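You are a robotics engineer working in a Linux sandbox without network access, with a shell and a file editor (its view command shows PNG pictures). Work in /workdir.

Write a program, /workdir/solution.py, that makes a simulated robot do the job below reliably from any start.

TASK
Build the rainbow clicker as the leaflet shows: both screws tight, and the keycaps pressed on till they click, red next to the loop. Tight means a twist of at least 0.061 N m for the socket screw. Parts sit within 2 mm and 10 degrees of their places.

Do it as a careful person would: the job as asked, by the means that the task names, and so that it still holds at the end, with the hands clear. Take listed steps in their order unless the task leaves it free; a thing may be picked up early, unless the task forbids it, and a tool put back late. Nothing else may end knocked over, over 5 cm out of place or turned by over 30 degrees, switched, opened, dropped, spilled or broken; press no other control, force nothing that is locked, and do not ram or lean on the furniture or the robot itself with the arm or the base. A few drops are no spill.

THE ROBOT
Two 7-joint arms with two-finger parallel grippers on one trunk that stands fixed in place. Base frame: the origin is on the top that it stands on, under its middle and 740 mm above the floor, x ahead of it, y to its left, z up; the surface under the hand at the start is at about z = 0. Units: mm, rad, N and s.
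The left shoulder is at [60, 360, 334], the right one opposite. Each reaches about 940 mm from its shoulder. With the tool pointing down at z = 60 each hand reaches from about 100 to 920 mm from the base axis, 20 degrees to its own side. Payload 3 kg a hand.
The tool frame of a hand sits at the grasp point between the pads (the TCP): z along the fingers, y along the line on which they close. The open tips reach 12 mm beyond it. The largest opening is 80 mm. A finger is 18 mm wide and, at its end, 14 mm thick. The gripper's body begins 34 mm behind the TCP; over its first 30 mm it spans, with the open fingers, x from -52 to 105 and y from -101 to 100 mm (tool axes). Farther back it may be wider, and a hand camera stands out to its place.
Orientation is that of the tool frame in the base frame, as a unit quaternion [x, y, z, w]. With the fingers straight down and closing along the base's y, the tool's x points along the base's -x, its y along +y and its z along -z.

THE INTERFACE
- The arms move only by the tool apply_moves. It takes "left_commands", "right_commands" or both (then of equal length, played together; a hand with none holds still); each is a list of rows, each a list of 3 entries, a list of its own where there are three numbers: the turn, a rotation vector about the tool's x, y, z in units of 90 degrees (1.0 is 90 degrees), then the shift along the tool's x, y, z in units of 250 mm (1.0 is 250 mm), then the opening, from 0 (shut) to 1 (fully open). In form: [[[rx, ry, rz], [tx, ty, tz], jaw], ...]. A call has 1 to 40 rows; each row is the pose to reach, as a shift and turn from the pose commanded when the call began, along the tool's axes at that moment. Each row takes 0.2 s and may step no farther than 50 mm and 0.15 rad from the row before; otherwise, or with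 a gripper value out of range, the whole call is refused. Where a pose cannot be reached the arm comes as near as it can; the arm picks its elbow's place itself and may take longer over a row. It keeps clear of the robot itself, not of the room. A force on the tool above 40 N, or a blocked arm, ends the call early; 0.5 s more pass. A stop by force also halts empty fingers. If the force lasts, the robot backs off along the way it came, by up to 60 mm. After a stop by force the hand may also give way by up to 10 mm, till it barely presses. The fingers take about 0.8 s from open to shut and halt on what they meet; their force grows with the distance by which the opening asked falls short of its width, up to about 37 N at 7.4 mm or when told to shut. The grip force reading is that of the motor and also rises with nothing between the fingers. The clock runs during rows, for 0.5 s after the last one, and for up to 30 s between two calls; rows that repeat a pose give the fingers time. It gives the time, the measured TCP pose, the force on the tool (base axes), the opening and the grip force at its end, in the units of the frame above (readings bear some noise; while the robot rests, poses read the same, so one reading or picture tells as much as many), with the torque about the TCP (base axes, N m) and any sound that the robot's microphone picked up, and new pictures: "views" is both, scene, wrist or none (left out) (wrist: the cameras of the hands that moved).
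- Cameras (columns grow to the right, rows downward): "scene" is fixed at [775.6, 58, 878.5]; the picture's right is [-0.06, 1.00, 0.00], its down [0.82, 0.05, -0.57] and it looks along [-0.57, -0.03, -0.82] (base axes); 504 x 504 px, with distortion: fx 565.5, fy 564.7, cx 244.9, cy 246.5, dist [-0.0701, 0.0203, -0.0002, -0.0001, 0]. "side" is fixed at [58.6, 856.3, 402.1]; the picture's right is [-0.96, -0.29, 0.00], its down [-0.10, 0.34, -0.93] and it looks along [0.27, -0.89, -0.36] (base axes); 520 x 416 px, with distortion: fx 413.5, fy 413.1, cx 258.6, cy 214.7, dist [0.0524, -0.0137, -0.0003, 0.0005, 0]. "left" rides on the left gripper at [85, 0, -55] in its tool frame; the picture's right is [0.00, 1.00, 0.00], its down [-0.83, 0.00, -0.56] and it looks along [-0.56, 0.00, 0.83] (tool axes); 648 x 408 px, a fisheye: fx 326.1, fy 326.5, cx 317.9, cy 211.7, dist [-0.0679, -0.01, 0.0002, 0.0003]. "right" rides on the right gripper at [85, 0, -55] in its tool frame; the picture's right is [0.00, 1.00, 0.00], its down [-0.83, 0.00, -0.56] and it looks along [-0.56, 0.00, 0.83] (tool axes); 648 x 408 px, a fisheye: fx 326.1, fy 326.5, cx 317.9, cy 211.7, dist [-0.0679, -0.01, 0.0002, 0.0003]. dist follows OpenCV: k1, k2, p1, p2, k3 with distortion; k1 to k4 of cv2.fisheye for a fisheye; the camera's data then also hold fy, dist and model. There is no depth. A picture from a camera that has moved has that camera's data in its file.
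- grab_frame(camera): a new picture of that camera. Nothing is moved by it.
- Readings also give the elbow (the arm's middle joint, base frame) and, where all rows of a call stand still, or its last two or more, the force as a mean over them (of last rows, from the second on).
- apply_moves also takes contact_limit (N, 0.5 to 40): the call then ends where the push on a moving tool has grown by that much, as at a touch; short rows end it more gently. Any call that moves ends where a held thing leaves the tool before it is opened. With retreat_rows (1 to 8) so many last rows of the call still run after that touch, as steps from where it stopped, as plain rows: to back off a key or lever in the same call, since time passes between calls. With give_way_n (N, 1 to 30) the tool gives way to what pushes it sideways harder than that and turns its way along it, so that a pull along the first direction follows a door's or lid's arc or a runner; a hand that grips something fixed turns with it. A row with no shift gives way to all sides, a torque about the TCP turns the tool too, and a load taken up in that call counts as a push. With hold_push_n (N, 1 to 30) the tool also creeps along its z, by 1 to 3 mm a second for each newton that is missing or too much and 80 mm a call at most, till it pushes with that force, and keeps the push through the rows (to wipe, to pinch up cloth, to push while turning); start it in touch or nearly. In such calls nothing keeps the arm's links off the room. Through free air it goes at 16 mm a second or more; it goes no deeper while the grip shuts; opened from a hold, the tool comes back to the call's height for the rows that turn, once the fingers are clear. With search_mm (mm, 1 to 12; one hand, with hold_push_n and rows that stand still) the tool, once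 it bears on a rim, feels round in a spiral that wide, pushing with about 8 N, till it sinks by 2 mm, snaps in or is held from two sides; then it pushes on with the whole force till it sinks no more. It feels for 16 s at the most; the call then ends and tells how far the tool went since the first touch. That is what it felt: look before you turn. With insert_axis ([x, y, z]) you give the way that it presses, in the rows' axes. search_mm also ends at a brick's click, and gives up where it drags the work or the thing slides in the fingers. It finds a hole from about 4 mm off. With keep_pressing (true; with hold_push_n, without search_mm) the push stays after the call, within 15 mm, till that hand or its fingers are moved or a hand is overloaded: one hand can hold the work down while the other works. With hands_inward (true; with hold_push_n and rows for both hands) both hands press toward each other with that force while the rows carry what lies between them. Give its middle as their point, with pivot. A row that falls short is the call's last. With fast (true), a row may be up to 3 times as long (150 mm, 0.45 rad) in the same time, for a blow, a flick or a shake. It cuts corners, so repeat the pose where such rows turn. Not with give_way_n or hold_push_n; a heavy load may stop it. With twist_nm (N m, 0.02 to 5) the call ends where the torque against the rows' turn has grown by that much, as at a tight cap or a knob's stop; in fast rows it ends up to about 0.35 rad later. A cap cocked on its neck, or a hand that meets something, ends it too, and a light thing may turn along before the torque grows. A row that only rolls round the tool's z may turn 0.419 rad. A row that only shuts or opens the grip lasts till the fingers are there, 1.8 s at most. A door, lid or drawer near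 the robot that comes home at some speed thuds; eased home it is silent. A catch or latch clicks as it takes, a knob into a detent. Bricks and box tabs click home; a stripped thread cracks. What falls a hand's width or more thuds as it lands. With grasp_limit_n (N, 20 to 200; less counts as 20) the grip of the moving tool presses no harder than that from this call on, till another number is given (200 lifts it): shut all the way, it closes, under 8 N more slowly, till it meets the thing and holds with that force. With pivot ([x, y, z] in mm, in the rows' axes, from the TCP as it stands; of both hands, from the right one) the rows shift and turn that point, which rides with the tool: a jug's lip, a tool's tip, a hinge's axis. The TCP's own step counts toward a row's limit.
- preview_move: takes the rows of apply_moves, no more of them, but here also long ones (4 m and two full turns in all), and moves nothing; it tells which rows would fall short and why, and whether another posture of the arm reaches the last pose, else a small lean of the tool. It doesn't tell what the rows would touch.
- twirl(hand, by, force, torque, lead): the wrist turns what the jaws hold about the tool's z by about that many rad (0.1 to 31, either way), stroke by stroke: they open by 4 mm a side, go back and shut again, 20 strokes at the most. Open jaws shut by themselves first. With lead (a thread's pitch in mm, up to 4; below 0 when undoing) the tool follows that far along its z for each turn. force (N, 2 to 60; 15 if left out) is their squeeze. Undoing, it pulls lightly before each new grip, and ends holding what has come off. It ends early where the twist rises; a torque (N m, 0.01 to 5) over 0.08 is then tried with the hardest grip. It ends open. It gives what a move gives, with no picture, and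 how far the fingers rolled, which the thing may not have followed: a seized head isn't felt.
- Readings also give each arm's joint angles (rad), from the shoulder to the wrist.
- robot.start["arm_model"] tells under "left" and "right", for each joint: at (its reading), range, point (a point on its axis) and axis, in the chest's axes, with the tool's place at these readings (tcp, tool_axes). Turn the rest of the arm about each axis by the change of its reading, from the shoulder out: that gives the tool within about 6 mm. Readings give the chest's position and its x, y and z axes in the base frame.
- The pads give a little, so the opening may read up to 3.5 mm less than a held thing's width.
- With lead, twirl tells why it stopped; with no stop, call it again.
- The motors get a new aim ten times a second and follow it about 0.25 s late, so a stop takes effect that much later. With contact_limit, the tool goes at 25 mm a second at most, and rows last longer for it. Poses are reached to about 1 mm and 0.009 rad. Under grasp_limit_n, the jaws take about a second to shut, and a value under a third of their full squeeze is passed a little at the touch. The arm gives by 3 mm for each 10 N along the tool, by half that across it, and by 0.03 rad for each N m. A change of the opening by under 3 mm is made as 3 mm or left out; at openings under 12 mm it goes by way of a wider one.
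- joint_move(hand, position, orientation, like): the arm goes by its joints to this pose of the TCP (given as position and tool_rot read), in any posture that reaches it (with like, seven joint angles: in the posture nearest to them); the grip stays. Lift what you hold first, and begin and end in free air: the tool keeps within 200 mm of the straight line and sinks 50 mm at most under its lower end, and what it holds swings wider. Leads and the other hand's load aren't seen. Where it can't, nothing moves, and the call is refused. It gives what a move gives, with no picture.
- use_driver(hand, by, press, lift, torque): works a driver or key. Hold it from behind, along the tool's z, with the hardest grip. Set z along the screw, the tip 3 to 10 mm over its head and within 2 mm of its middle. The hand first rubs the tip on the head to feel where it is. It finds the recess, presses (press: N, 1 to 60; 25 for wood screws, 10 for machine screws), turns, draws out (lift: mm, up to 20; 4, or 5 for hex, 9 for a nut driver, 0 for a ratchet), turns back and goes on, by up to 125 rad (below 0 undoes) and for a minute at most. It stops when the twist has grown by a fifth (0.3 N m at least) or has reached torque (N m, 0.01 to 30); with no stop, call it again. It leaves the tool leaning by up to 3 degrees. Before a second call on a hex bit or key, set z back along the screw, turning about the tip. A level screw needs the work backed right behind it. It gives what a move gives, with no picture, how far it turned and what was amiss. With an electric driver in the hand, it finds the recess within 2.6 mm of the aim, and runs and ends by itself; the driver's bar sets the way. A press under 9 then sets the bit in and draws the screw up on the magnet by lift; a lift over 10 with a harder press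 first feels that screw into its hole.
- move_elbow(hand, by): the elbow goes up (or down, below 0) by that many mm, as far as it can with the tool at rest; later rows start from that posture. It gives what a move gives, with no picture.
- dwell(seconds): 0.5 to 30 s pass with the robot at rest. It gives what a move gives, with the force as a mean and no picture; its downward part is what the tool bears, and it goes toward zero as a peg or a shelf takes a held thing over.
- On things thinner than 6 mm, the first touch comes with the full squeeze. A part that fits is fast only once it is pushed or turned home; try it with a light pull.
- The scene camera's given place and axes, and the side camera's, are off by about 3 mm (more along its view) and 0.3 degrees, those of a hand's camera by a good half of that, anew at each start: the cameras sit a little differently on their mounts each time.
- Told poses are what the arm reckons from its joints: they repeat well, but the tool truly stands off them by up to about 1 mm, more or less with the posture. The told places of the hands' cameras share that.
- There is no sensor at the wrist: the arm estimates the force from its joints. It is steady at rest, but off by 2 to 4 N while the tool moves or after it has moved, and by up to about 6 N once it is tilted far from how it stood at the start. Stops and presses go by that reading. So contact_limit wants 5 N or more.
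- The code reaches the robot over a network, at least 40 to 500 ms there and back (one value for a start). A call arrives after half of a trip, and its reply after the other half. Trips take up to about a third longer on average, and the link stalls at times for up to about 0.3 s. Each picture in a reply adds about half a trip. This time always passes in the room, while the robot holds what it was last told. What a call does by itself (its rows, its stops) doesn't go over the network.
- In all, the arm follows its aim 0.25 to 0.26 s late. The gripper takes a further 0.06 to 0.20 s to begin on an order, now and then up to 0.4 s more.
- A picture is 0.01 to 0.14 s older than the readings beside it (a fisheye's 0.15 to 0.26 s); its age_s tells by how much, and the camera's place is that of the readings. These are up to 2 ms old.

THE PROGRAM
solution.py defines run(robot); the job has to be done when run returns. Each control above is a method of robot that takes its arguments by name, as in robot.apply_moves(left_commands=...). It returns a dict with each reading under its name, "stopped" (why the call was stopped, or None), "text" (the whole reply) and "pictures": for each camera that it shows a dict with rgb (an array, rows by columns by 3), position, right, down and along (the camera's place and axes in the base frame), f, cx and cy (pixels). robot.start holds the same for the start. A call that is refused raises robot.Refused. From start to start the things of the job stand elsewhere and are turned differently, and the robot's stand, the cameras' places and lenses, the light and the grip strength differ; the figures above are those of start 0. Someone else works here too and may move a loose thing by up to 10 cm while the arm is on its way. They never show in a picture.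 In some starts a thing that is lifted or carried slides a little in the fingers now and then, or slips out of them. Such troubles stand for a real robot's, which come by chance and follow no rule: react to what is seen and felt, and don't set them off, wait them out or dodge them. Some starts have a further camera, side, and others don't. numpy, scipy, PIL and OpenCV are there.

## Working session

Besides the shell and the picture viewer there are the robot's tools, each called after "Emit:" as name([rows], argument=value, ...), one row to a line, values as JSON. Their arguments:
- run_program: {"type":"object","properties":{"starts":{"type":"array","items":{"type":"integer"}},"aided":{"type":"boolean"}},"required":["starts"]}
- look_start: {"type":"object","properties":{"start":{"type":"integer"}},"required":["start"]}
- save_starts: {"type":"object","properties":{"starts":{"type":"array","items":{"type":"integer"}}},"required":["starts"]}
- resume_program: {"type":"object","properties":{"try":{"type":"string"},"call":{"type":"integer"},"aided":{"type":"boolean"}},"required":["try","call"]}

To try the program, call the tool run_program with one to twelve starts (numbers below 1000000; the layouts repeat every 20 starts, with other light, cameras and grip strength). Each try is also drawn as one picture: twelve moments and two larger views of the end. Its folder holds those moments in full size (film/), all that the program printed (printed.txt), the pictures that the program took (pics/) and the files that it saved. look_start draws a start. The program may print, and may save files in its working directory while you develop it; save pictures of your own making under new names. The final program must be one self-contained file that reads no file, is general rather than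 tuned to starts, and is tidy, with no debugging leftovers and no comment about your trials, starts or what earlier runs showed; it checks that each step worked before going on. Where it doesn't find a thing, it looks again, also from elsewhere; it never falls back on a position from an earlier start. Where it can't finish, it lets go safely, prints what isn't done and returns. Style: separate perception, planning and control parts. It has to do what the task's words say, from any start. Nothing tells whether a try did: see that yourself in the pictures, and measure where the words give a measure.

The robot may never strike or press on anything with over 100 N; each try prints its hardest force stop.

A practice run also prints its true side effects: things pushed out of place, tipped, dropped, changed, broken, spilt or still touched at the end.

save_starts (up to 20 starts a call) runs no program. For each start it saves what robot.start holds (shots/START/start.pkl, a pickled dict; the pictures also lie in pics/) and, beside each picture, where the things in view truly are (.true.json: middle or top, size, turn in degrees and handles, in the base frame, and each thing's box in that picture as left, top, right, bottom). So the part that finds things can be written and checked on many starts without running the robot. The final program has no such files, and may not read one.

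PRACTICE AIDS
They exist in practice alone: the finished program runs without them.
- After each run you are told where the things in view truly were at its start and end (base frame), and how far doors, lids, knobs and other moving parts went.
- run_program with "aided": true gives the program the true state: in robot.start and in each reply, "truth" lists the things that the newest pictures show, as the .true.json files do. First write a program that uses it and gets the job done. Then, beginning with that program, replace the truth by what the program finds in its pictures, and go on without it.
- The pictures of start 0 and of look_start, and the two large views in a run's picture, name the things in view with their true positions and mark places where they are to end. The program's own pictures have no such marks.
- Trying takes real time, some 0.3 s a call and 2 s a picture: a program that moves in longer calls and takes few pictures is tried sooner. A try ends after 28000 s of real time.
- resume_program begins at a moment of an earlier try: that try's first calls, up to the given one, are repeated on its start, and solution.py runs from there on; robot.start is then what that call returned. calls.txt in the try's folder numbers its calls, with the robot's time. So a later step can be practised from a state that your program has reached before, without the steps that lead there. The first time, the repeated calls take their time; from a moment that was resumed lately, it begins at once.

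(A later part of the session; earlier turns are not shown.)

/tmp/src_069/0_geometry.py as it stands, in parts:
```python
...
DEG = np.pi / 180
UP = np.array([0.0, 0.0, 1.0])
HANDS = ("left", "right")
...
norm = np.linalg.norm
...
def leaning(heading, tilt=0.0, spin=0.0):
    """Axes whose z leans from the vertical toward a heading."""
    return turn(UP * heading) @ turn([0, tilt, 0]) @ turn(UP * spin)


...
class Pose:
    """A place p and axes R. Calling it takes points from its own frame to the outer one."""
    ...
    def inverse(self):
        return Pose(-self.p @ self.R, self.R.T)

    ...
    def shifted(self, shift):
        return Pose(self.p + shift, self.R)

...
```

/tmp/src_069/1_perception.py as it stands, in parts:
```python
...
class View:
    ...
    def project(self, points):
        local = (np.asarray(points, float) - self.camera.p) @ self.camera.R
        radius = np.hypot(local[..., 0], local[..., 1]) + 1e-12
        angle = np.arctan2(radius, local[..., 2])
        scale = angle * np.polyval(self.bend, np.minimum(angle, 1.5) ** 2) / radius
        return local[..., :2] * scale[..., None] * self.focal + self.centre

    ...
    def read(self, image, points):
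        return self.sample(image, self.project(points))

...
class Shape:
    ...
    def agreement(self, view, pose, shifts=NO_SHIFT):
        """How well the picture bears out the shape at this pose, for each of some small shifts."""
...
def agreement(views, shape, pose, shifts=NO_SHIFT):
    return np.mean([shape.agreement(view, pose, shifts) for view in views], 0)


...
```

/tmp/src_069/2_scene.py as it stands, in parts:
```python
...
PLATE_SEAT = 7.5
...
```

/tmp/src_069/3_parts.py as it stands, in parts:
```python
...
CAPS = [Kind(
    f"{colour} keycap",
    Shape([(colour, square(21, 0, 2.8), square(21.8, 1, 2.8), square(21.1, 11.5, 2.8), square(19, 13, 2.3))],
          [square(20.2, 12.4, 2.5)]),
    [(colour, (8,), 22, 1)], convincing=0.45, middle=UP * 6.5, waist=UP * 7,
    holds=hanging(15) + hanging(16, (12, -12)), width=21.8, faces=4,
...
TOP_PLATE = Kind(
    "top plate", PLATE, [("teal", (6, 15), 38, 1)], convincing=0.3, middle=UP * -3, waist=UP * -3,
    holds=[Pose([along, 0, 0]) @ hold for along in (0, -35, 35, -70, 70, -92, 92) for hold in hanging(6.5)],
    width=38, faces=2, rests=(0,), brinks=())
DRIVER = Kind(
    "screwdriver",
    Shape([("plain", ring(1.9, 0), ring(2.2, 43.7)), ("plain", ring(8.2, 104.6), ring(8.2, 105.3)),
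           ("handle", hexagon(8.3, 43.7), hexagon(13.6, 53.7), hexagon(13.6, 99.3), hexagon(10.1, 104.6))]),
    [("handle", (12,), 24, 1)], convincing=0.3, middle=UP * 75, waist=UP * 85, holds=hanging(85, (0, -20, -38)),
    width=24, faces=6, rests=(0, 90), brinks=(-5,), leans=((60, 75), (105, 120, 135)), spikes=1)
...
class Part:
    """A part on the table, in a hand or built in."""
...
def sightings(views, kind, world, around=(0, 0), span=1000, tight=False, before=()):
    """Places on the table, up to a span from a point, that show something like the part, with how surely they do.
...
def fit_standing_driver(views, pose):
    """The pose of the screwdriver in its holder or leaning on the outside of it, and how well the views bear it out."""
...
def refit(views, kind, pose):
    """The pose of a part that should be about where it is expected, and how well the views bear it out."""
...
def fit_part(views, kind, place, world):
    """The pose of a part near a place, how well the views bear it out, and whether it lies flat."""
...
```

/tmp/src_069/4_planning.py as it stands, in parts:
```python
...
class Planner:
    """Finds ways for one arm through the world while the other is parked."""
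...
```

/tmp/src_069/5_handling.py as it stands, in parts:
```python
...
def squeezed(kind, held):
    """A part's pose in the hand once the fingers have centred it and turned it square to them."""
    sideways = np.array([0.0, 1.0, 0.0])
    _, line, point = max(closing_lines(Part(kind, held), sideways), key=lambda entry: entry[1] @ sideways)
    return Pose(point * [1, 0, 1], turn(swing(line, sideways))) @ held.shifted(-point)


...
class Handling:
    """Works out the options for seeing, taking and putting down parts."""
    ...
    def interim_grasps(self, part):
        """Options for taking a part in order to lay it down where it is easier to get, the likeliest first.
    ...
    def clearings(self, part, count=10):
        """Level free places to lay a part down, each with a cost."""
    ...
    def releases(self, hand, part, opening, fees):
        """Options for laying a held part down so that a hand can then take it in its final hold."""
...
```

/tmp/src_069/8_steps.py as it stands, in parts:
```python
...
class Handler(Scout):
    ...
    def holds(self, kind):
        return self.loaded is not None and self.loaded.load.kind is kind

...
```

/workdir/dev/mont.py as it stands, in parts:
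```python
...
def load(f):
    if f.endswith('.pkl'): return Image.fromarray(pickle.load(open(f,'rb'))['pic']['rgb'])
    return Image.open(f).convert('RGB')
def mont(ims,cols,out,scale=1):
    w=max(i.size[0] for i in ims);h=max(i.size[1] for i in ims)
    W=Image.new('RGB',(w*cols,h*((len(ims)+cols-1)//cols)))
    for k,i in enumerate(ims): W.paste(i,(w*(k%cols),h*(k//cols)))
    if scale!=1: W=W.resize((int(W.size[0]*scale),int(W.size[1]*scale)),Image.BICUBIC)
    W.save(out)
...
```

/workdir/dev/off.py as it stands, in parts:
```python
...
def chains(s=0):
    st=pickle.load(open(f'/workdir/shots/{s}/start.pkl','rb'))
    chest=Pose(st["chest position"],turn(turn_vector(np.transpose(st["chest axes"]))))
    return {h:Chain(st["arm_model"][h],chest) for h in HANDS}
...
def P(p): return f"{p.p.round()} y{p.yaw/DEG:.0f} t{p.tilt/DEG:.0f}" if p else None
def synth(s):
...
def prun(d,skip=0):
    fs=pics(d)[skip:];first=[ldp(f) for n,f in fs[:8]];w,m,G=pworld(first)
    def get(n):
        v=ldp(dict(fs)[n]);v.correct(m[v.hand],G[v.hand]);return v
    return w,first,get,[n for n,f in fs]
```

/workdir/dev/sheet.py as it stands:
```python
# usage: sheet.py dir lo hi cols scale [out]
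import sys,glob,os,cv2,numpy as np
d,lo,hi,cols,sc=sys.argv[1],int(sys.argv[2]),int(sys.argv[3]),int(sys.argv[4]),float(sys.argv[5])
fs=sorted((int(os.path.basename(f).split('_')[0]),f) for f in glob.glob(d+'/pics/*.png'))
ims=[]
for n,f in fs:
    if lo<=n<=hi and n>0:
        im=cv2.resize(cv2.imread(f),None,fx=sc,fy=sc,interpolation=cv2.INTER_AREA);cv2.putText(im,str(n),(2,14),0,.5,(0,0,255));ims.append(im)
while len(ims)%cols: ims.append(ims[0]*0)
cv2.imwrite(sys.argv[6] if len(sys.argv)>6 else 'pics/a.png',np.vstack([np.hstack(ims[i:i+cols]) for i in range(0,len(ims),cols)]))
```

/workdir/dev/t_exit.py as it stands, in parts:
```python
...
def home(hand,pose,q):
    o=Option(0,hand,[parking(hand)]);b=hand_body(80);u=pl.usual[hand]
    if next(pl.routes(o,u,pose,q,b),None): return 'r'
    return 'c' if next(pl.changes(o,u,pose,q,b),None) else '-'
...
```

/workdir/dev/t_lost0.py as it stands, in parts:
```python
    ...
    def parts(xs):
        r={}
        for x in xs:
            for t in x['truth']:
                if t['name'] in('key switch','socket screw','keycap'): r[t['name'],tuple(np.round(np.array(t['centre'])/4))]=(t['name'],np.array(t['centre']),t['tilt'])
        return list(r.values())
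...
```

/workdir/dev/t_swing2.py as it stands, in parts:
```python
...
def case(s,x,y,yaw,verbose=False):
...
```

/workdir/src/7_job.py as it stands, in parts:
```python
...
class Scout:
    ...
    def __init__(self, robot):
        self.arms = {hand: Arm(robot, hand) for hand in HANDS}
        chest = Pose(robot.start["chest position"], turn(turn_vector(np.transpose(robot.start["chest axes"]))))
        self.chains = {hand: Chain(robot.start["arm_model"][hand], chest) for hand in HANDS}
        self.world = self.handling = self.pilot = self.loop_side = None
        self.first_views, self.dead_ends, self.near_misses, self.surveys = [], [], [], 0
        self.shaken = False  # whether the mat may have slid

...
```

```bash
cd /workdir && tail -75 runs/069_start400/calls.txt | awk '{printf "%s:%s:%s ", $1,$2,substr($4,1,5)}'; echo; ls runs/069_start400/pics | grep png | sort -n | tail -22 | tr '\n' ' '; n=$(ls runs/069_start400/pics | grep png | sort -n | tail -16 | head -1 | cut -d_ -f1); python dev/sheet.py runs/069_start400 $n 5000 4 0.7; python - <<'E'
import glob,os,cv2,numpy as np,json
ims=[]
for d in sorted(glob.glob('runs/069_*')):
    im=cv2.imread(sorted(glob.glob(d+'/film/*.png'))[-1]);h,w=im.shape[:2];im=im[:,(w-h)//2:(w+h)//2]
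    im=cv2.resize(im,(430,430),interpolation=cv2.INTER_AREA);cv2.putText(im,d[-3:],(2,18),0,.7,(0,0,255),2);ims.append(im)
cv2.imwrite('pics/b.png',np.vstack([np.hstack(ims[i:i+4]) for i in range(0,12,4)]))
print()
for n,f in sorted((int(os.path.basename(f).split('_')[0]),f) for f in glob.glob('runs/069_start400/pics/*.json'))[-8:]:
    j=json.load(open(f));print(f[-16:],j['position'],j['right'],j['along'])
E
```

```text
752:1263.5:apply 753:1264.5:apply 754:1265.1:previ 755:1267.0:apply 756:1267.9:apply 757:1269.0:previ 758:1272.4:apply 759:1273.3:apply 760:1273.8:previ 761:1276.3:apply 762:1277.3:apply 763:1280.0:previ 764:1282.2:apply 765:1283.1:apply 766:1286.7:previ 767:1290.0:apply 768:1292.1:apply 769:1293.0:apply 770:1299.0:previ 771:1300.4:apply 772:1301.3:apply 773:1302.5:apply 774:1305.2:apply 775:1306.1:apply 776:1307.0:apply 777:1308.2:apply 778:1309.7:apply 779:1311.2:apply 780:1312.9:move_ 781:1314.1:apply 782:1315.2:apply 783:1315.5:previ 784:1317.4:apply 785:1318.7:apply 786:1319.8:apply 787:1320.1:previ 788:1325.6:apply 789:1328.9:apply 790:1330.1:apply 791:1331.2:apply 792:1331.5:previ 793:1335.2:apply 794:1336.4:apply 795:1337.5:apply 796:1337.8:previ 797:1341.7:apply 798:1343.2:move_ 799:1344.5:apply 800:1345.6:apply 801:1345.8:previ 802:1349.3:apply 803:1350.5:apply 804:1351.7:apply 805:1351.9:previ 806:1355.0:apply 807:1356.3:apply 808:1357.4:apply 809:1357.6:previ 810:1360.5:apply 811:1361.7:apply 812:1362.8:apply 813:1363.0:previ 814:1364.9:apply 815:1366.1:apply 816:1367.3:apply 817:1367.5:previ 818:1371.5:apply 819:1373.1:move_ 820:1374.3:apply 821:1375.4:apply 822:1375.7:previ 823:1379.4:apply 824:1383.5:apply 825:1385.1:apply 826:1388.0:apply 
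524_left.png 532_right.png 535_right.png 538_right.png 551_right.png 558_right.png 632_right.png 638_right.png 721_right.png 725_right.png 758_right.png 775_right.png 779_right.png 782_right.png 793_right.png 814_right.png 817_right.png 820_right.png 824_right.png 827_right.png 831_right.png 834_right.png 
s/793_right.json [518.7, -239.5, 143.8] [-0.4263, -0.9046, -0.0048] [-0.8557, 0.405, -0.3221]
s/814_right.json [455.2, -251.5, 186.7] [-0.866, -0.5, 0.0001] [-0.2836, 0.491, -0.8236]
s/817_right.json [422.5, -131.3, 186.1] [-1.0, -0.0002, -0.0048] [0.0044, -0.4327, -0.9016]
s/820_right.json [471.8, -226.0, 133.7] [-0.4996, 0.8662, 0.0003] [0.0573, 0.0335, -0.9978]
s/824_right.json [588.7, -306.4, 131.0] [-0.868, -0.4966, -0.0041] [-0.3738, 0.6589, -0.6528]
s/827_right.json [552.2, -110.7, 131.5] [0.5038, -0.8638, -0.0003] [-0.6545, -0.3815, -0.6528]
s/831_right.json [427.3, -125.6, 160.0] [0.5023, 0.8646, 0.0018] [0.4842, -0.2795, -0.8292]
s/834_right.json [463.4, -143.2, 104.2] [0.751, 0.5308, -0.3928] [0.0607, -0.6477, -0.7595]
```

View /workdir/pics/a.png

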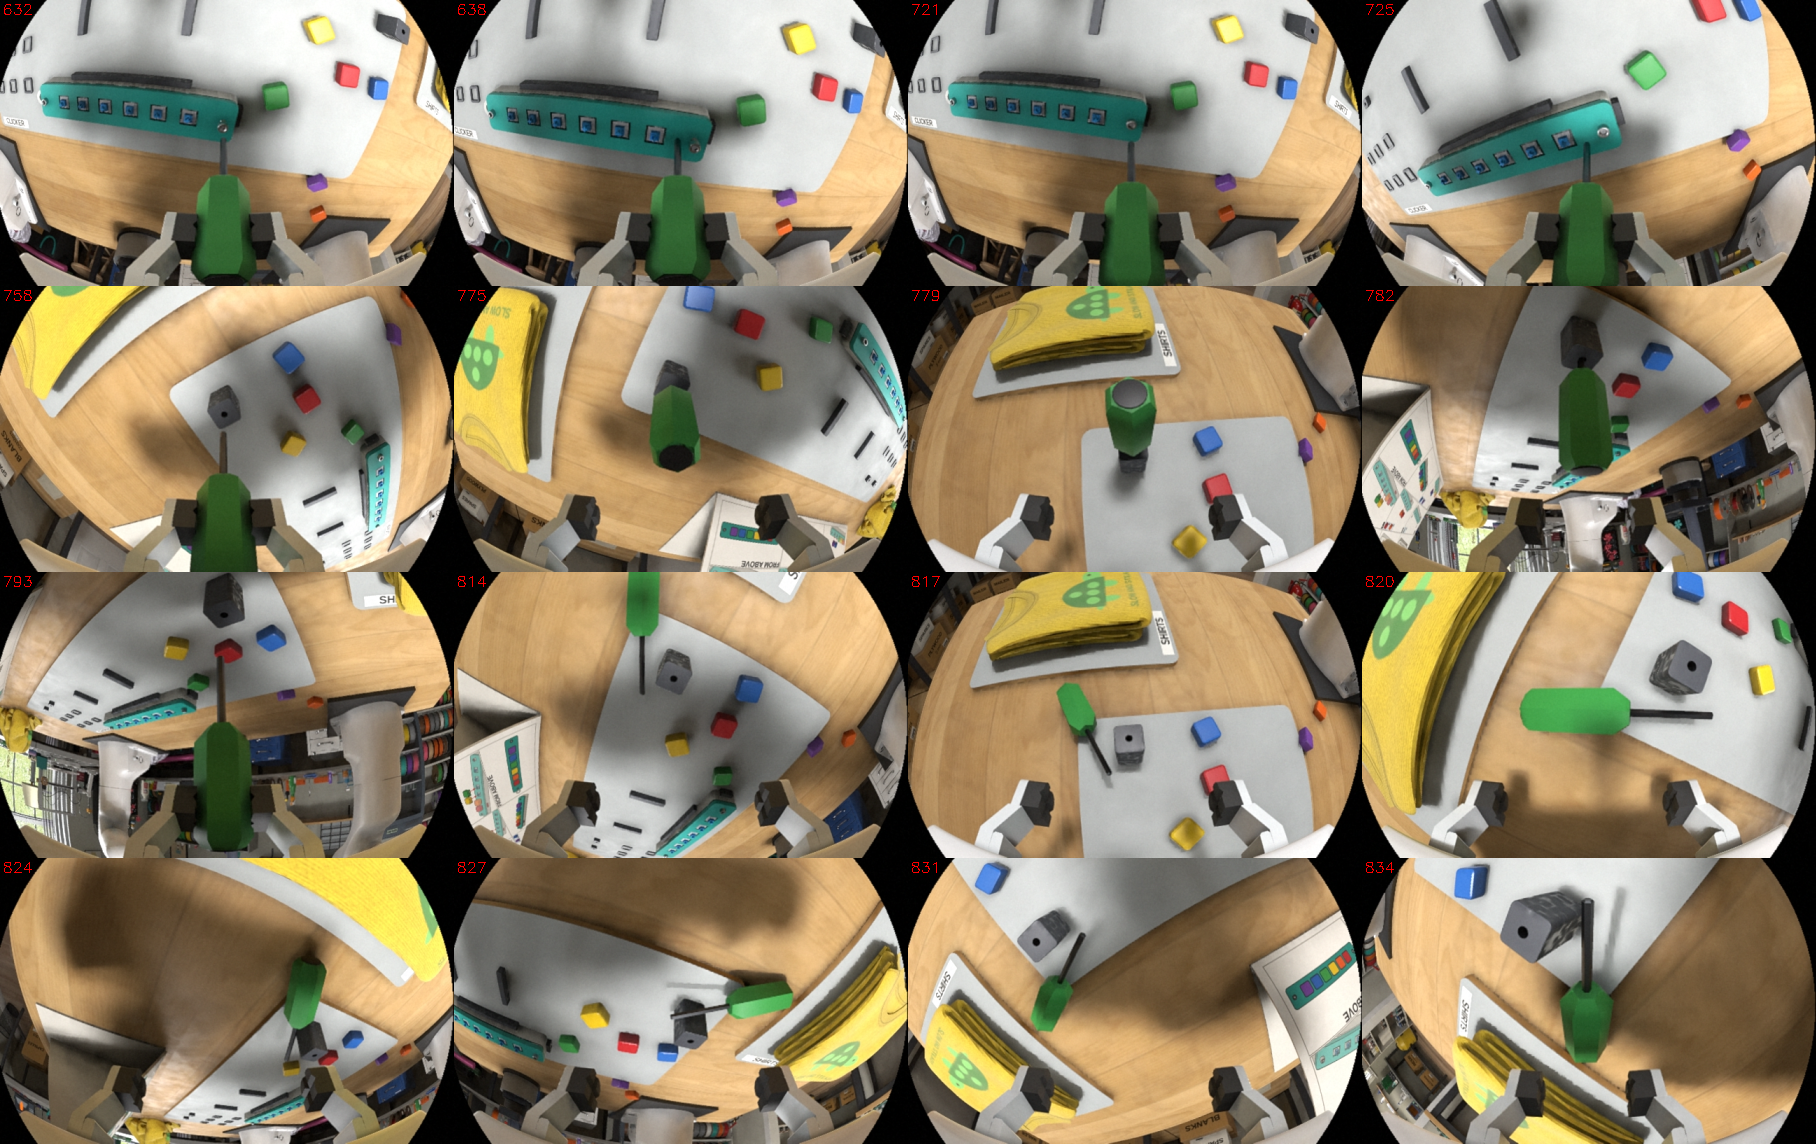

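View /workdir/pics/b.png

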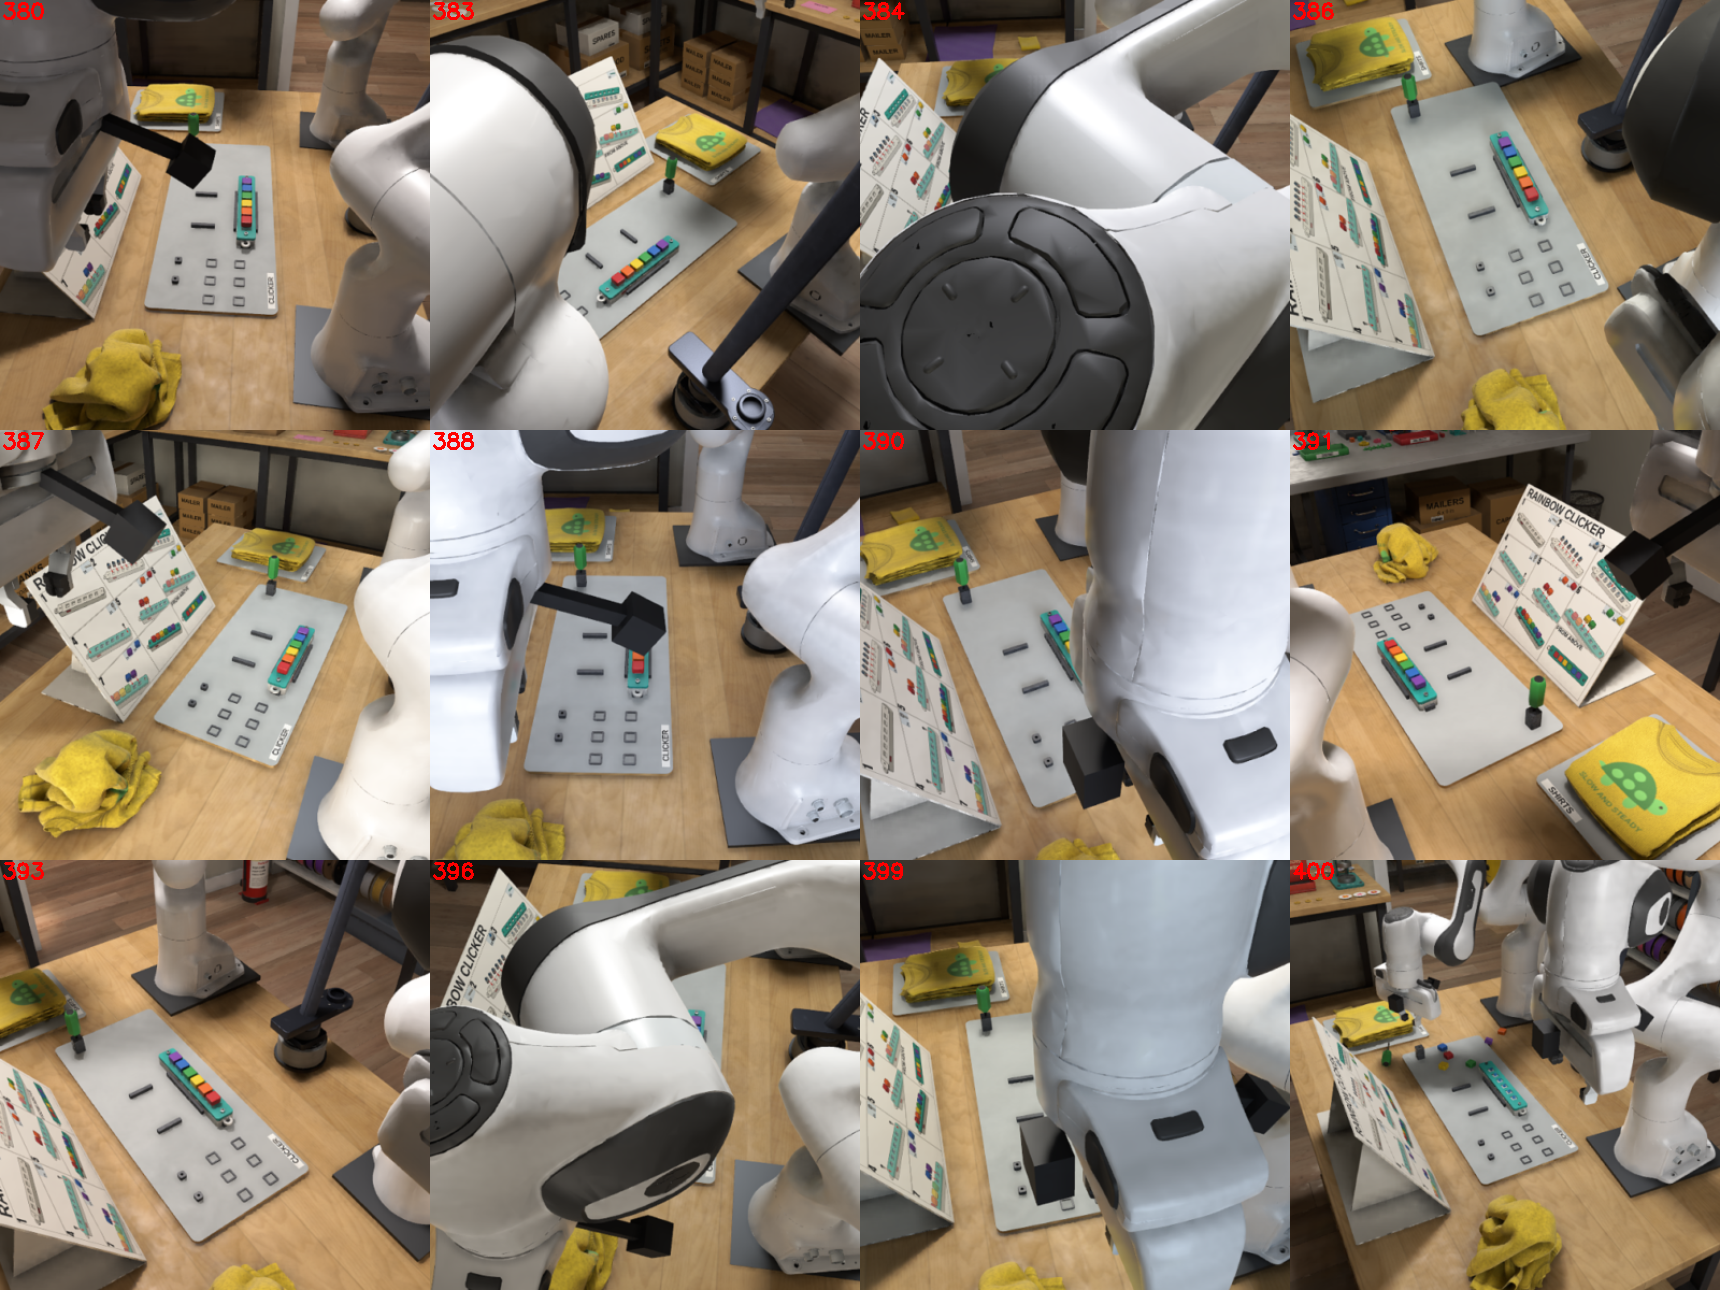

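```bash
cd /workdir && grep -n "def ready" -B3 -A8 src/*.py; grep -n "^def refit" -A16 src/*.py; grep -n "^DRIVER\b\|^DRIVER =" -A9 src/*.py; grep -n "^def fit_part" -A48 src/3_parts.py; grep -n "def least_cost" -A16 src/5_handling.py; cat > dev/t_400.py <<'E'
exec(open('/workdir/dev/off.py').read())
w,first,get,ns=prun('runs/069_start400')
print('kit',P(w.kit),'holder',w.holder.p)
vs=[get(775),get(779)]
for yaw in range(0,60,10):
    p,s=refit(vs,DRIVER,Pose(w.holder.p,leaning(yaw*DEG)));print(yaw,p.p,p.yaw/DEG,p.tilt/DEG,s,DRIVER.convincing)
part=Part(DRIVER,w.holder)
seen=sightings(vs,DRIVER,w,part.place,70,tight=True);print(seen,part.place)
r=fit_part(vs,DRIVER,seen[0][0],w);print(r[0].p,r[0].tilt/DEG,r[1:])
E
timeout 200 python dev/t_400.py
```

```text
src/3_parts.py-98-        return self.pose(self.kind.middle)
src/3_parts.py-99-
src/3_parts.py-100-    @property
src/3_parts.py:101:    def ready(self):
src/3_parts.py-102-        """Whether it lies so that it can be taken in the hold in which it is built in."""
src/3_parts.py-103-        return self.kind is TOP_PLATE or (self.flat and abs(self.pose.tilt - self.kind.rests[0] * DEG) < 0.1)
src/3_parts.py-104-
src/3_parts.py-105-
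src/3_parts.py-106-def standing_out(kind, seat, surface):
src/3_parts.py-107-    """The solids of a part in a seat, as far as they stand above a surface."""
src/3_parts.py-108-    return [(paint, np.maximum(seat(corners), [-np.inf, -np.inf, surface]))
src/3_parts.py-109-            for paint, corners in kind.shape.solids if seat(corners)[:, 2].max() > surface + 0.5]
src/3_parts.py:242:def refit(views, kind, pose):
src/3_parts.py-243-    """The pose of a part that should be about where it is expected, and how well the views bear it out."""
src/3_parts.py-244-    if kind is TOP_PLATE:
src/3_parts.py-245-        pose = align(views, PLATE, sweep(views, PLATE, pose), LEVEL)
src/3_parts.py-246-        return pose, edge_share(views, PLATE, pose) - 0.2
src/3_parts.py-247-    if kind is DRIVER and pose.tilt < 0.2:
src/3_parts.py-248-        return fit_standing_driver(views, pose)
src/3_parts.py-249-    pose = align(views, kind.shape, pose, LEVEL)
src/3_parts.py-250-    return pose, agreement(views, kind.shape, pose)[0]
src/3_parts.py-251-
src/3_parts.py-252-
src/3_parts.py-253-def along_sight(point, eye, height):
src/3_parts.py-254-    """A point moved along the line of sight till it is at a height."""
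src/3_parts.py-255-    return point + (point - eye) * (height - point[2]) / (point[2] - eye[2])
src/3_parts.py-256-
src/3_parts.py-257-
src/3_parts.py-258-def swung(held, tip):
src/3_parts.py:72:DRIVER = Kind(
src/3_parts.py-73-    "screwdriver",
src/3_parts.py-74-    Shape([("plain", ring(1.9, 0), ring(2.2, 43.7)), ("plain", ring(8.2, 104.6), ring(8.2, 105.3)),
src/3_parts.py-75-           ("handle", hexagon(8.3, 43.7), hexagon(13.6, 53.7), hexagon(13.6, 99.3), hexagon(10.1, 104.6))]),
src/3_parts.py-76-    [("handle", (12,), 24, 1)], convincing=0.3, middle=UP * 75, waist=UP * 85, holds=hanging(85, (0, -20, -38)),
src/3_parts.py-77-    width=24, faces=6, rests=(0, 90), brinks=(-5,), leans=((60, 75), (105, 120, 135)), spikes=1)
src/3_parts.py-78-BARE_DRIVER = Shape([("plain", corners) for _, corners in DRIVER.shape.solids])
src/3_parts.py-79-# How many small parts of each kind lie about, the easiest to tell first.
src/3_parts.py-80-STOCK = {**dict.fromkeys(CAPS, 1), SWITCH: len(POCKETS), SCREW: len(SCREW_HOLES)}
src/3_parts.py-81-
354:def fit_part(views, kind, place, world):
355-    """The pose of a part near a place, how well the views bear it out, and whether it lies flat."""
356-    if kind is TOP_PLATE:
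357-        return *fit_plate(views, world.table), True
358-    shape, across = kind.shape, np.arange(-7.5, 7.6, kind.shape.pitch)
359-    fits = []
360-    for tilt, floor in lattice(kind.rests, np.unique(world.floor(place + ring(10, 0)))):
361-        poses = [kind.standing(kind.posed(place, axes), floor) for axes in attitudes(kind, [tilt], False)]
362-        for pose in search(views, shape, poses, lattice(across, across, [0]), keep=3):
363-            pose = align(views, shape, pose, LEVEL)
364-            flat = world.bears(kind, pose, floor)
365-            doubt = 0.1 * (not flat) + 0.04 * (tilt != kind.rests[0])
366-            fits.append((pose, agreement(views, shape, pose)[0] - doubt, flat))
367-    if world.uneven(place) or max(fit[1] for fit in fits) < kind.convincing + 0.15:
368-        for tilts in kind.leans:
369-            poses = [kind.posed(place, axes) for axes in attitudes(kind, tilts, True)]
370-            poses = search(views, shape, poses, lattice(across, across, across[::2]), keep=8)
371-            for pose in search(views, shape, poses, lattice(*[np.arange(-1, 1.1, 0.5)] * 3), keep=2):
372-                if kind is DRIVER:
373-                    pose = align(views, shape, pose, (20, 20, 20, 0.3, 0.3, 0.3), 2 * FROM_AFAR)
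374-                pose = align(views, shape, pose)
375-                doubt = 0.06 if world.props(kind, pose) else 0.2
376-                fits.append((pose, agreement(views, shape, pose)[0] - doubt, False))
377-    pose, score, flat = max(fits, key=lambda fit: fit[1])
378-    if kind is SCREW and world.floor(place) == world.table:
379-        score -= 0.18 * lettering(views, pose)
380-    return right_way_up(views, kind, pose) if kind in CAPS else pose, score, flat
381-
382-
245:    def least_cost(self, options):
246-        """The cost, with that of the arm's posture, of the best option that can be reached."""
247-        least = np.inf
248-        for option in sorted(options, key=lambda option: option.cost):
249-            if option.cost < least - 5:
250-                strains = map(self.planner.chains[option.hand].strain, self.planner.postures(option.hand, option.poses))
251-                least = min(least, option.cost + min(strains, default=np.inf))
252-        return least
253-
254-    def fees(self, kind, tasks):
255-        """What a part's task costs, for each hand and hold that can do it. A slanted or lopsided hold is less firm."""
256-        fees = {(hand, hold): self.least_cost(tasks(hand, Part(kind, None, held=hold))) + self.handicaps[hand]
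257-                + 250 * abs(hold.tilt - kind.holds[0].tilt) + abs(hold(kind.waist)[0])
258-                for hand in HANDS for hold in kind.holds}
259-        return {way: fee for way, fee in fees.items() if fee < np.inf}
260-
261-    def clearings(self, part, count=10):
kit [272.  27.  -2.] y-85 t0 holder [ 427.28 -194.83   -1.68]
0 [ 428.58 -203.12    2.75] 7.660102282427985 8.848955078308043 0.5740393778660694 0.3
10 [ 429.61 -204.81    3.07] 8.469222999540985 9.810450571733021 0.5473357584484577 0.3
20 [ 428.61 -202.87    2.68] 7.949505450150741 8.706063749406127 0.5759520196065198 0.3
30 [ 428.71 -203.6     2.85] 7.299454536039739 9.115112544258881 0.5839884971295436 0.3
40 [ 428.41 -202.3     2.55] 68.04651758802633 8.387857357077886 0.5769239877185496 0.3
50 [ 428.87 -203.37    2.79] 67.3850090153606 8.978650716547833 0.5727377494155801 0.3
[(array([ 449.28, -178.83,   10.32]), np.float32(0.40470195)), (array([ 495.28, -126.83,    2.32]), np.float32(0.40009198)), (array([ 429.28, -222.83,   10.32]), np.float32(0.3743499))] [ 427.28 -194.83   73.32]
[ 473.78 -129.52  -12.49] 60.41201724890024 (np.float64(-0.0883882902198379), False)
```

```bash
cd /workdir && grep -n "^def fit_standing_driver" -A16 src/3_parts.py; grep -n "^def fit_driver" -A26 src/3_parts.py; grep -n "^def fit_hold" -A22 src/3_parts.py; cat > dev/t_400.py <<'E'
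exec(open('/workdir/dev/off.py').read())
w,first,get,ns=prun('runs/069_start400')
vs=[get(775),get(779)]
p,s=refit(vs,DRIVER,w.holder);ims=[]
for pose in (p,Pose(w.holder.p+2*UP,leaning(p.yaw))):
    print(pose.p,pose(UP*25),pose(UP*75),pose.tilt/DEG,agreement(vs,DRIVER.shape,pose)[0])
    for n in (775,779,782):
        v=get(n);im=v.picture['rgb'].copy()
        for _,c in DRIVER.shape.solids: cv2.polylines(im,[cv2.convexHull(v.project(pose(c)).astype(np.int32))],True,(255,0,0))
        ims.append(cv2.resize(im[30:330,200:440],None,fx=1.8,fy=1.8))
mont(ims,3)
print('first',P(refit([get(532),get(535)],DRIVER,w.holder)[0]))
E
timeout 200 python dev/t_400.py
```

```text
230:def fit_standing_driver(views, pose):
231-    """The pose of the screwdriver in its holder or leaning on the outside of it, and how well the views bear it out."""
232-    shape, upright = DRIVER.shape, Pose(pose(UP * 18), leaning(pose.yaw))
233-    leans = lattice(*[np.linspace(-0.06, 0.06, 7)] * 2, [-0.3, 0, 0.3])
234-    inside, = search(views, shape, [upright @ Pose(R=turn(lean)) @ Pose(-UP * 18) for lean in leans], NO_SHIFT)
235-    inside = align(views, shape, inside, LEVEL)
236-    outside = [align(views, shape, inside @ Pose(UP * 100, turn(lean)) @ Pose(-UP * 100), (20, 20, 1, 0.3, 0.3, 0.3),
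237-                     FROM_AFAR) for lean in ring(0.18, 0, 6)]
238-    poses = [inside] + [pose for pose in outside if pose.tilt > 0.14]
239-    return max([(pose, agreement(views, shape, pose)[0]) for pose in poses], key=lambda fit: fit[1])
240-
241-
242-def refit(views, kind, pose):
243-    """The pose of a part that should be about where it is expected, and how well the views bear it out."""
244-    if kind is TOP_PLATE:
245-        pose = align(views, PLATE, sweep(views, PLATE, pose), LEVEL)
246-        return pose, edge_share(views, PLATE, pose) - 0.2
264:def fit_driver(view, expected):
265-    """The pose of the held screwdriver.
266-
267-    Seen end on, its handle mirrors the table, so only its edges tell how it leans. Seen from the side, one camera
268-    can hardly tell how far off it is, so its height stays as it was.
269-    """
270-    def best_near(starts):
271-        fits = [draw(DRIVER.shape, start @ Pose(R=leaning(spin)), reaches=FROM_AFAR)
272-                for start in starts for spin in (0, 30 * DEG)]
273-        return max(fits, key=lambda fit: score(fit) - min(0.1, 0.02 * norm(fit.p - expected.p)))
274-
275-    def score(fit):
276-        return agreement([view], DRIVER.shape, fit)[0]
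277-
278-    draw = partial(align, [view], slack=(8, 1, 8, 0.01, 0.1, 0.01), axes=view.tool.levelled().R)
279-    pose = best_near([expected])
280-    if score(pose) < DRIVER.convincing + 0.1:
281-        slips = lattice([-7, 0, 7], [0], np.arange(-12, 25, 6), [0], np.arange(-0.9, 0.91, 0.1), [0])
282-        slid = [view.tool.nudged(slip) @ view.tool.inverse @ expected for slip in slips]
283-        pose = best_near([expected, *search([view], DRIVER.shape, slid, NO_SHIFT, keep=3)])
284-    if score(pose) < DRIVER.convincing:
285-        return None
286-    if unit(view.camera.p - pose(DRIVER.middle)) @ pose.R[:, 2] > 0.8:
287-        butt = Pose(pose(UP * 100), view.tool.R)
288-        leans = [butt.nudged([0, 0, 0, 0, lean, 0]) @ butt.inverse @ pose for lean in np.arange(-0.15, 0.16, 0.05)]
289-        return max([pose] + [draw(BARE_DRIVER, start, reaches=(3, 3, 2, 2)) for start in leans], key=score)
290-    if norm(pose.p - expected.p) < 5 and norm(expected.twist_to(pose)[3:]) < 3.5 * DEG:
313:def fit_hold(view, kind, held):
314-    """The pose of a part that was taken in a known hold, or None if it has left that hold."""
315-    expected = view.tool @ held
316-    draw = partial(align, [view], kind.shape, axes=view.tool.levelled().R)
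317-    if kind is DRIVER:
318-        return fit_driver(view, expected)
319-    if kind is TOP_PLATE:
320-        pose = draw(sweep([view], PLATE, expected), (3, 1, 1, 0.02, 0.1, 0.02), (6, 4, 3, 2, 2, 1.5))
321-    else:
322-        pose = draw(expected, (1, 0.2, 1, 1e-3, 1e-3, 1e-3) if kind is SCREW else (3, 1, 0.01, 1e-4, 1e-4, 1e-4))
323-        if norm(pose.p - expected.p) > 2:
324-            return None
325-    glossy = kind in CAPS  # seen from so low, its top mirrors the room
326-    return pose if agreement([view], kind.shape, pose)[0] > (-0.05 if glossy else kind.convincing / 2) else None
327-
328-
329-def fit_plate(views, table):
330-    """The pose of the top plate wherever it has come to lie, and how well the views bear it out."""
331-    poses = filter(None, [spot_plate(views, table + height) for height in (6, 14, 18, 23, 30, 37, 44)])
332-    poses = [align(views, PLATE, sweep(views, PLATE, pose), FREE, (8, 6, 4, 3, 2, 2)) for pose in poses]
333-    return max([refit(views, TOP_PLATE, pose) for pose in poses], key=lambda fit: fit[1], default=(None, 0))
334-
335-
[ 428.21 -202.37    2.53] [ 428.35 -198.72   27.26] [ 428.64 -191.4    76.72] 8.417694130762293 0.5774682867991
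[ 427.28 -194.83    0.32] [ 427.28 -194.83   25.32] [ 427.28 -194.83   75.32] 0.0 0.047012994725320105
first [ 428. -195.   -2.] y-83 t3
```

View /workdir/pics/a.png

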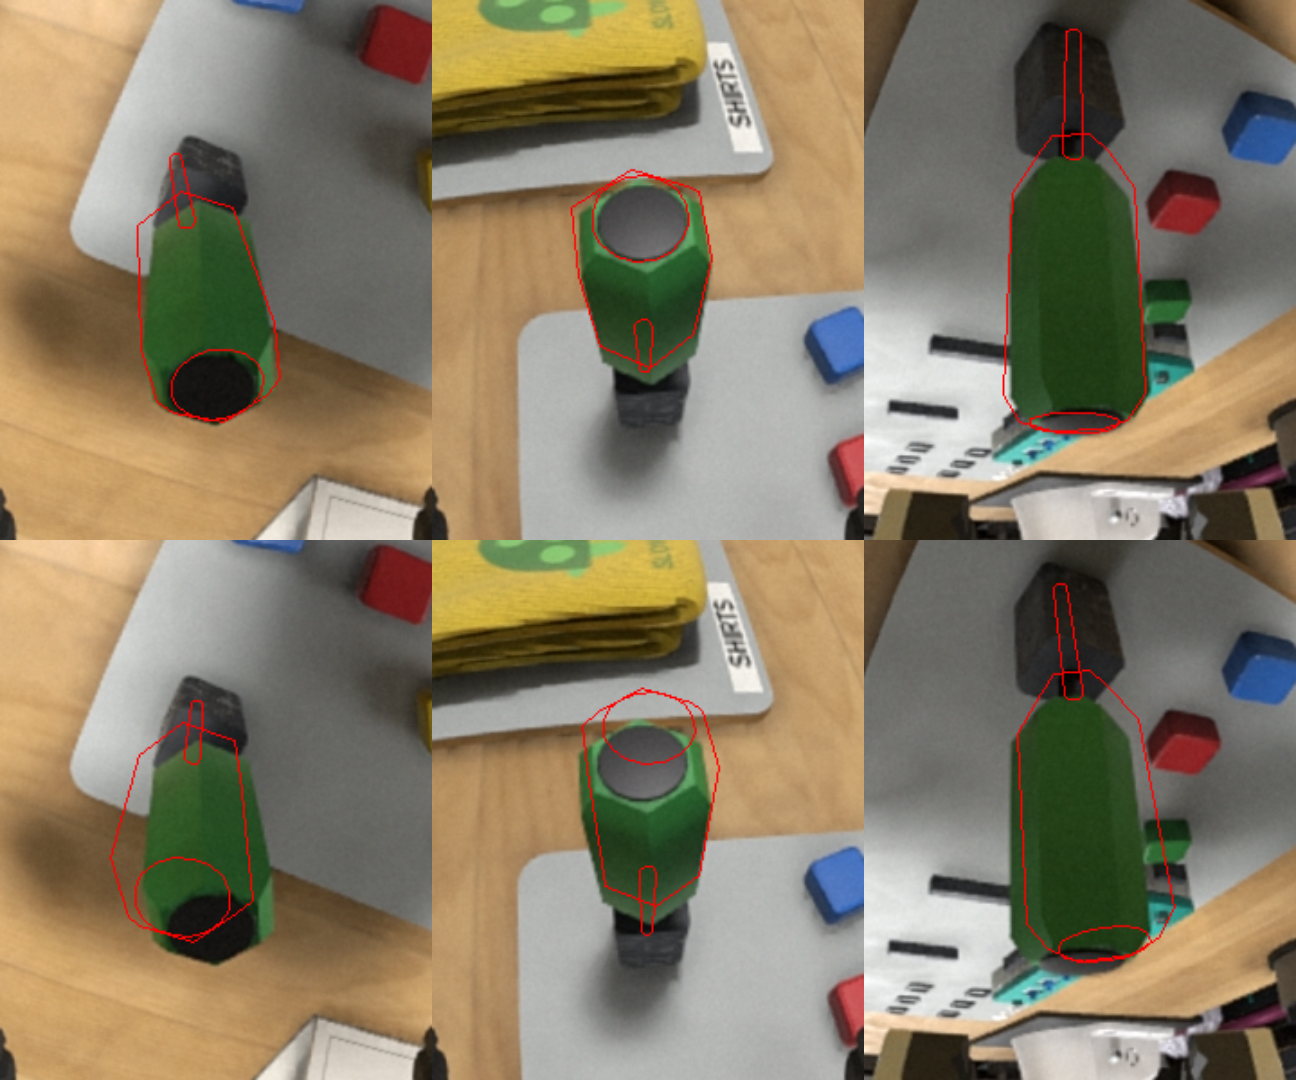

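```bash
cd /workdir && python - <<'E'
p='src/3_parts.py';s=open(p).read()
def rep(a,b):
    global s
    assert s.count(a)==1,a
    s=s.replace(a,b)
rep('''def fit_standing_driver(views, pose):''','''def fit_standing_driver(views, home):''')
rep('''DRIVER.shape, Pose(pose(UP * 18), leaning(pose.yaw))''','''DRIVER.shape, Pose(home(UP * 18), leaning(home.yaw))''')
rep('''for pose in outside if pose.tilt > 0.14]''','''for pose in outside if pose.tilt > 0.14 and norm((pose(UP * 18) - upright.p)[:2]) > 9]''')
rep('''    if kind is DRIVER and pose.tilt < 0.2:''','''    if kind is DRIVER and pose.tilt < 0.14:''')
open(p,'w').write(s)
E
grep -n "def standing" -B2 -A10 src/3_parts.py; grep -n "bulk" src/*.py; cat > dev/t_400.py <<'E'
exec(open('/workdir/dev/off.py').read())
w,first,get,ns=prun('runs/069_start400')
vs=[get(775),get(779)]
for dz in (-2,0,2):
  for yaw in (0,20,40):
    p,s=refit(vs,DRIVER,Pose(w.holder.p+UP*dz,leaning(yaw*DEG)));print(dz,P(p),round(s,2),end=' | ')
print()
ws,_=synth(0);d=w.kit.p[2]-ws.kit.p[2]
w.parts=[Part(p.kind,p.pose.shifted(UP*d),1,False,False) for p in ws.parts if p.kind in CAPS]
pl=Part(TOP_PLATE,w.case@Pose(UP*PLATE_SEAT),measured=True,flat=True);pl.seat=Pose(UP*PLATE_SEAT);w.parts.append(pl)
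H=Handling(Planner(chains(0),w))
print([(b.pose.p.round(),b.half.round()) for b in w.scenery])
vs=[get(n) for n in (820,824,827,831)]
seen=sightings(vs[-2:],DRIVER,w,np.array([470,-220,10.]),70,tight=True);print(seen[:2])
p,s,f=fit_part(vs,DRIVER,seen[0][0],w);print(P(p),s,f)
part=Part(DRIVER,p,1,True,f);w.parts.append(part)
print('clearings',[(round(c),x.round()) for c,x in H.clearings(part)])
t=time.time();os_=list(itertools.islice(H.interim_grasps(part),30));print(time.time()-t)
for o in sorted(os_,key=lambda o:o.cost)[:8]: print(round(o.cost),o.hand,o.poses[1].p.round(),o.poses[1].R[:,2])
v=get(834);o=min(os_,key=lambda o:norm(o.poses[0].R-v.tool.R));print(v.tool.p,v.tool.R[:,2],o.poses[0].p,o.poses[0].R[:,2])
part.held=squeezed(DRIVER,o.poses[1].inverse@part.pose);print(part.held.p,part.held.R[:,2])
print(len(list(H.releases('right',part,24,{(h,DRIVER.holds[0]):0 for h in HANDS}))))
E
timeout 250 python dev/t_400.py
```

```text
34-        return Pose(place - axes @ self.middle, axes)
35-
36:    def standing(self, pose, floor):
37-        """The pose moved up or down till the part touches a floor."""
38-        return pose.shifted(UP * (floor - pose(self.corners)[:, 2].min()))
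39-
40-
41-def hanging(depth, tilts=(0,)):
42-    """The poses, in a hand at some tilts, of an upright part whose origin is that far below the grasp point."""
43-    return [Pose(UP * depth, tool_axes(0, tilt * DEG)).inverse for tilt in tilts]
44-
45-
46-SWITCH_BODY = [("black", square(11.6, 0), square(14, 1.2), square(14, 5))]
--
104-
105-
106:def standing_out(kind, seat, surface):
107-    """The solids of a part in a seat, as far as they stand above a surface."""
108-    return [(paint, np.maximum(seat(corners), [-np.inf, -np.inf, surface]))
109-            for paint, corners in kind.shape.solids if seat(corners)[:, 2].max() > surface + 0.5]
110-
111-
112-def clicker_shape(parts, surface):
113-    """What shows of the case and of those parts that are built in, in the case's frame."""
114-    solids = [solid for part in parts if part.seat for solid in standing_out(part.kind, part.seat, surface)]
115-    return plate_shape(surface, solids) if surface else case_shape(solids)
116-
src/3_parts.py:27:    def bulk(self):
src/5_handling.py:136:        across = tool.inverse(part.pose(part.kind.bulk))[:, 1]
src/5_handling.py:265:        radius = norm(part.kind.bulk - part.kind.middle, axis=1).max()
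-2 [ 427. -196.   -4.] y3 t4 0.5 | -2 [ 428. -196.   -4.] y3 t4 0.48 | -2 [ 427. -196.   -4.] y57 t4 0.45 | 0 [ 427. -196.   -2.] y5 t4 0.51 | 0 [ 428. -195.   -2.] y6 t4 0.56 | 0 [ 427. -196.   -2.] y59 t4 0.49 | 2 [ 427. -196.    0.] y19 t4 0.48 | 2 [ 426. -196.    0.] y19 t5 0.5 | 2 [ 427. -196.    0.] y18 t5 0.56 | 
[(array([428., 478.,  19.]), array([92., 84., 29.])), (array([428., 478.,  46.]), array([64., 59., 56.])), (array([ 517., -394.,   19.]), array([111.,  96.,  29.])), (array([ 514., -396.,   -7.]), array([135., 114.,   2.])), (array([662., 147.,  85.]), array([ 75., 210., 152.]))]
[(array([ 480.  , -242.  ,    2.32]), np.float32(0.81844455))]
[ 443. -170.   31.] y48 t105 0.6704399497082245 False
clearings [(8, array([ 285., -300.,  -10.])), (9, array([ 285., -360.,  -10.])), (10, array([270., 360., -10.])), (11, array([ 225., -315.,  -10.])), (12, array([210., 360., -10.])), (13, array([165.,   0., -10.])), (13, array([165., -60., -10.])), (13, array([ 165., -120.,  -10.])), (14, array([150.,  60., -10.])), (14, array([345.,  30.,  -2.]))]
1.7593226432800293
486 left [ 484. -240.   15.] [-0.32 -0.22 -0.92]
486 right [ 484. -240.   15.] [-0.32 -0.22 -0.92]
487 left [ 484. -240.   16.] [-0.32 -0.22 -0.92]
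487 right [ 484. -240.   16.] [-0.32 -0.22 -0.92]
488 left [ 481. -237.   15.] [-0.32 -0.22 -0.92]
488 right [ 481. -237.   15.] [-0.32 -0.22 -0.92]
488 left [ 487. -244.   15.] [-0.32 -0.22 -0.92]
488 right [ 487. -244.   15.] [-0.32 -0.22 -0.92]
[ 495.16 -225.22   54.05] [-0.32 -0.23 -0.92] [ 497.86 -230.58   55.24] [-0.32 -0.22 -0.92]
[ 81.43   0.   -17.17] [-0.96 -0.    0.29]
8
```

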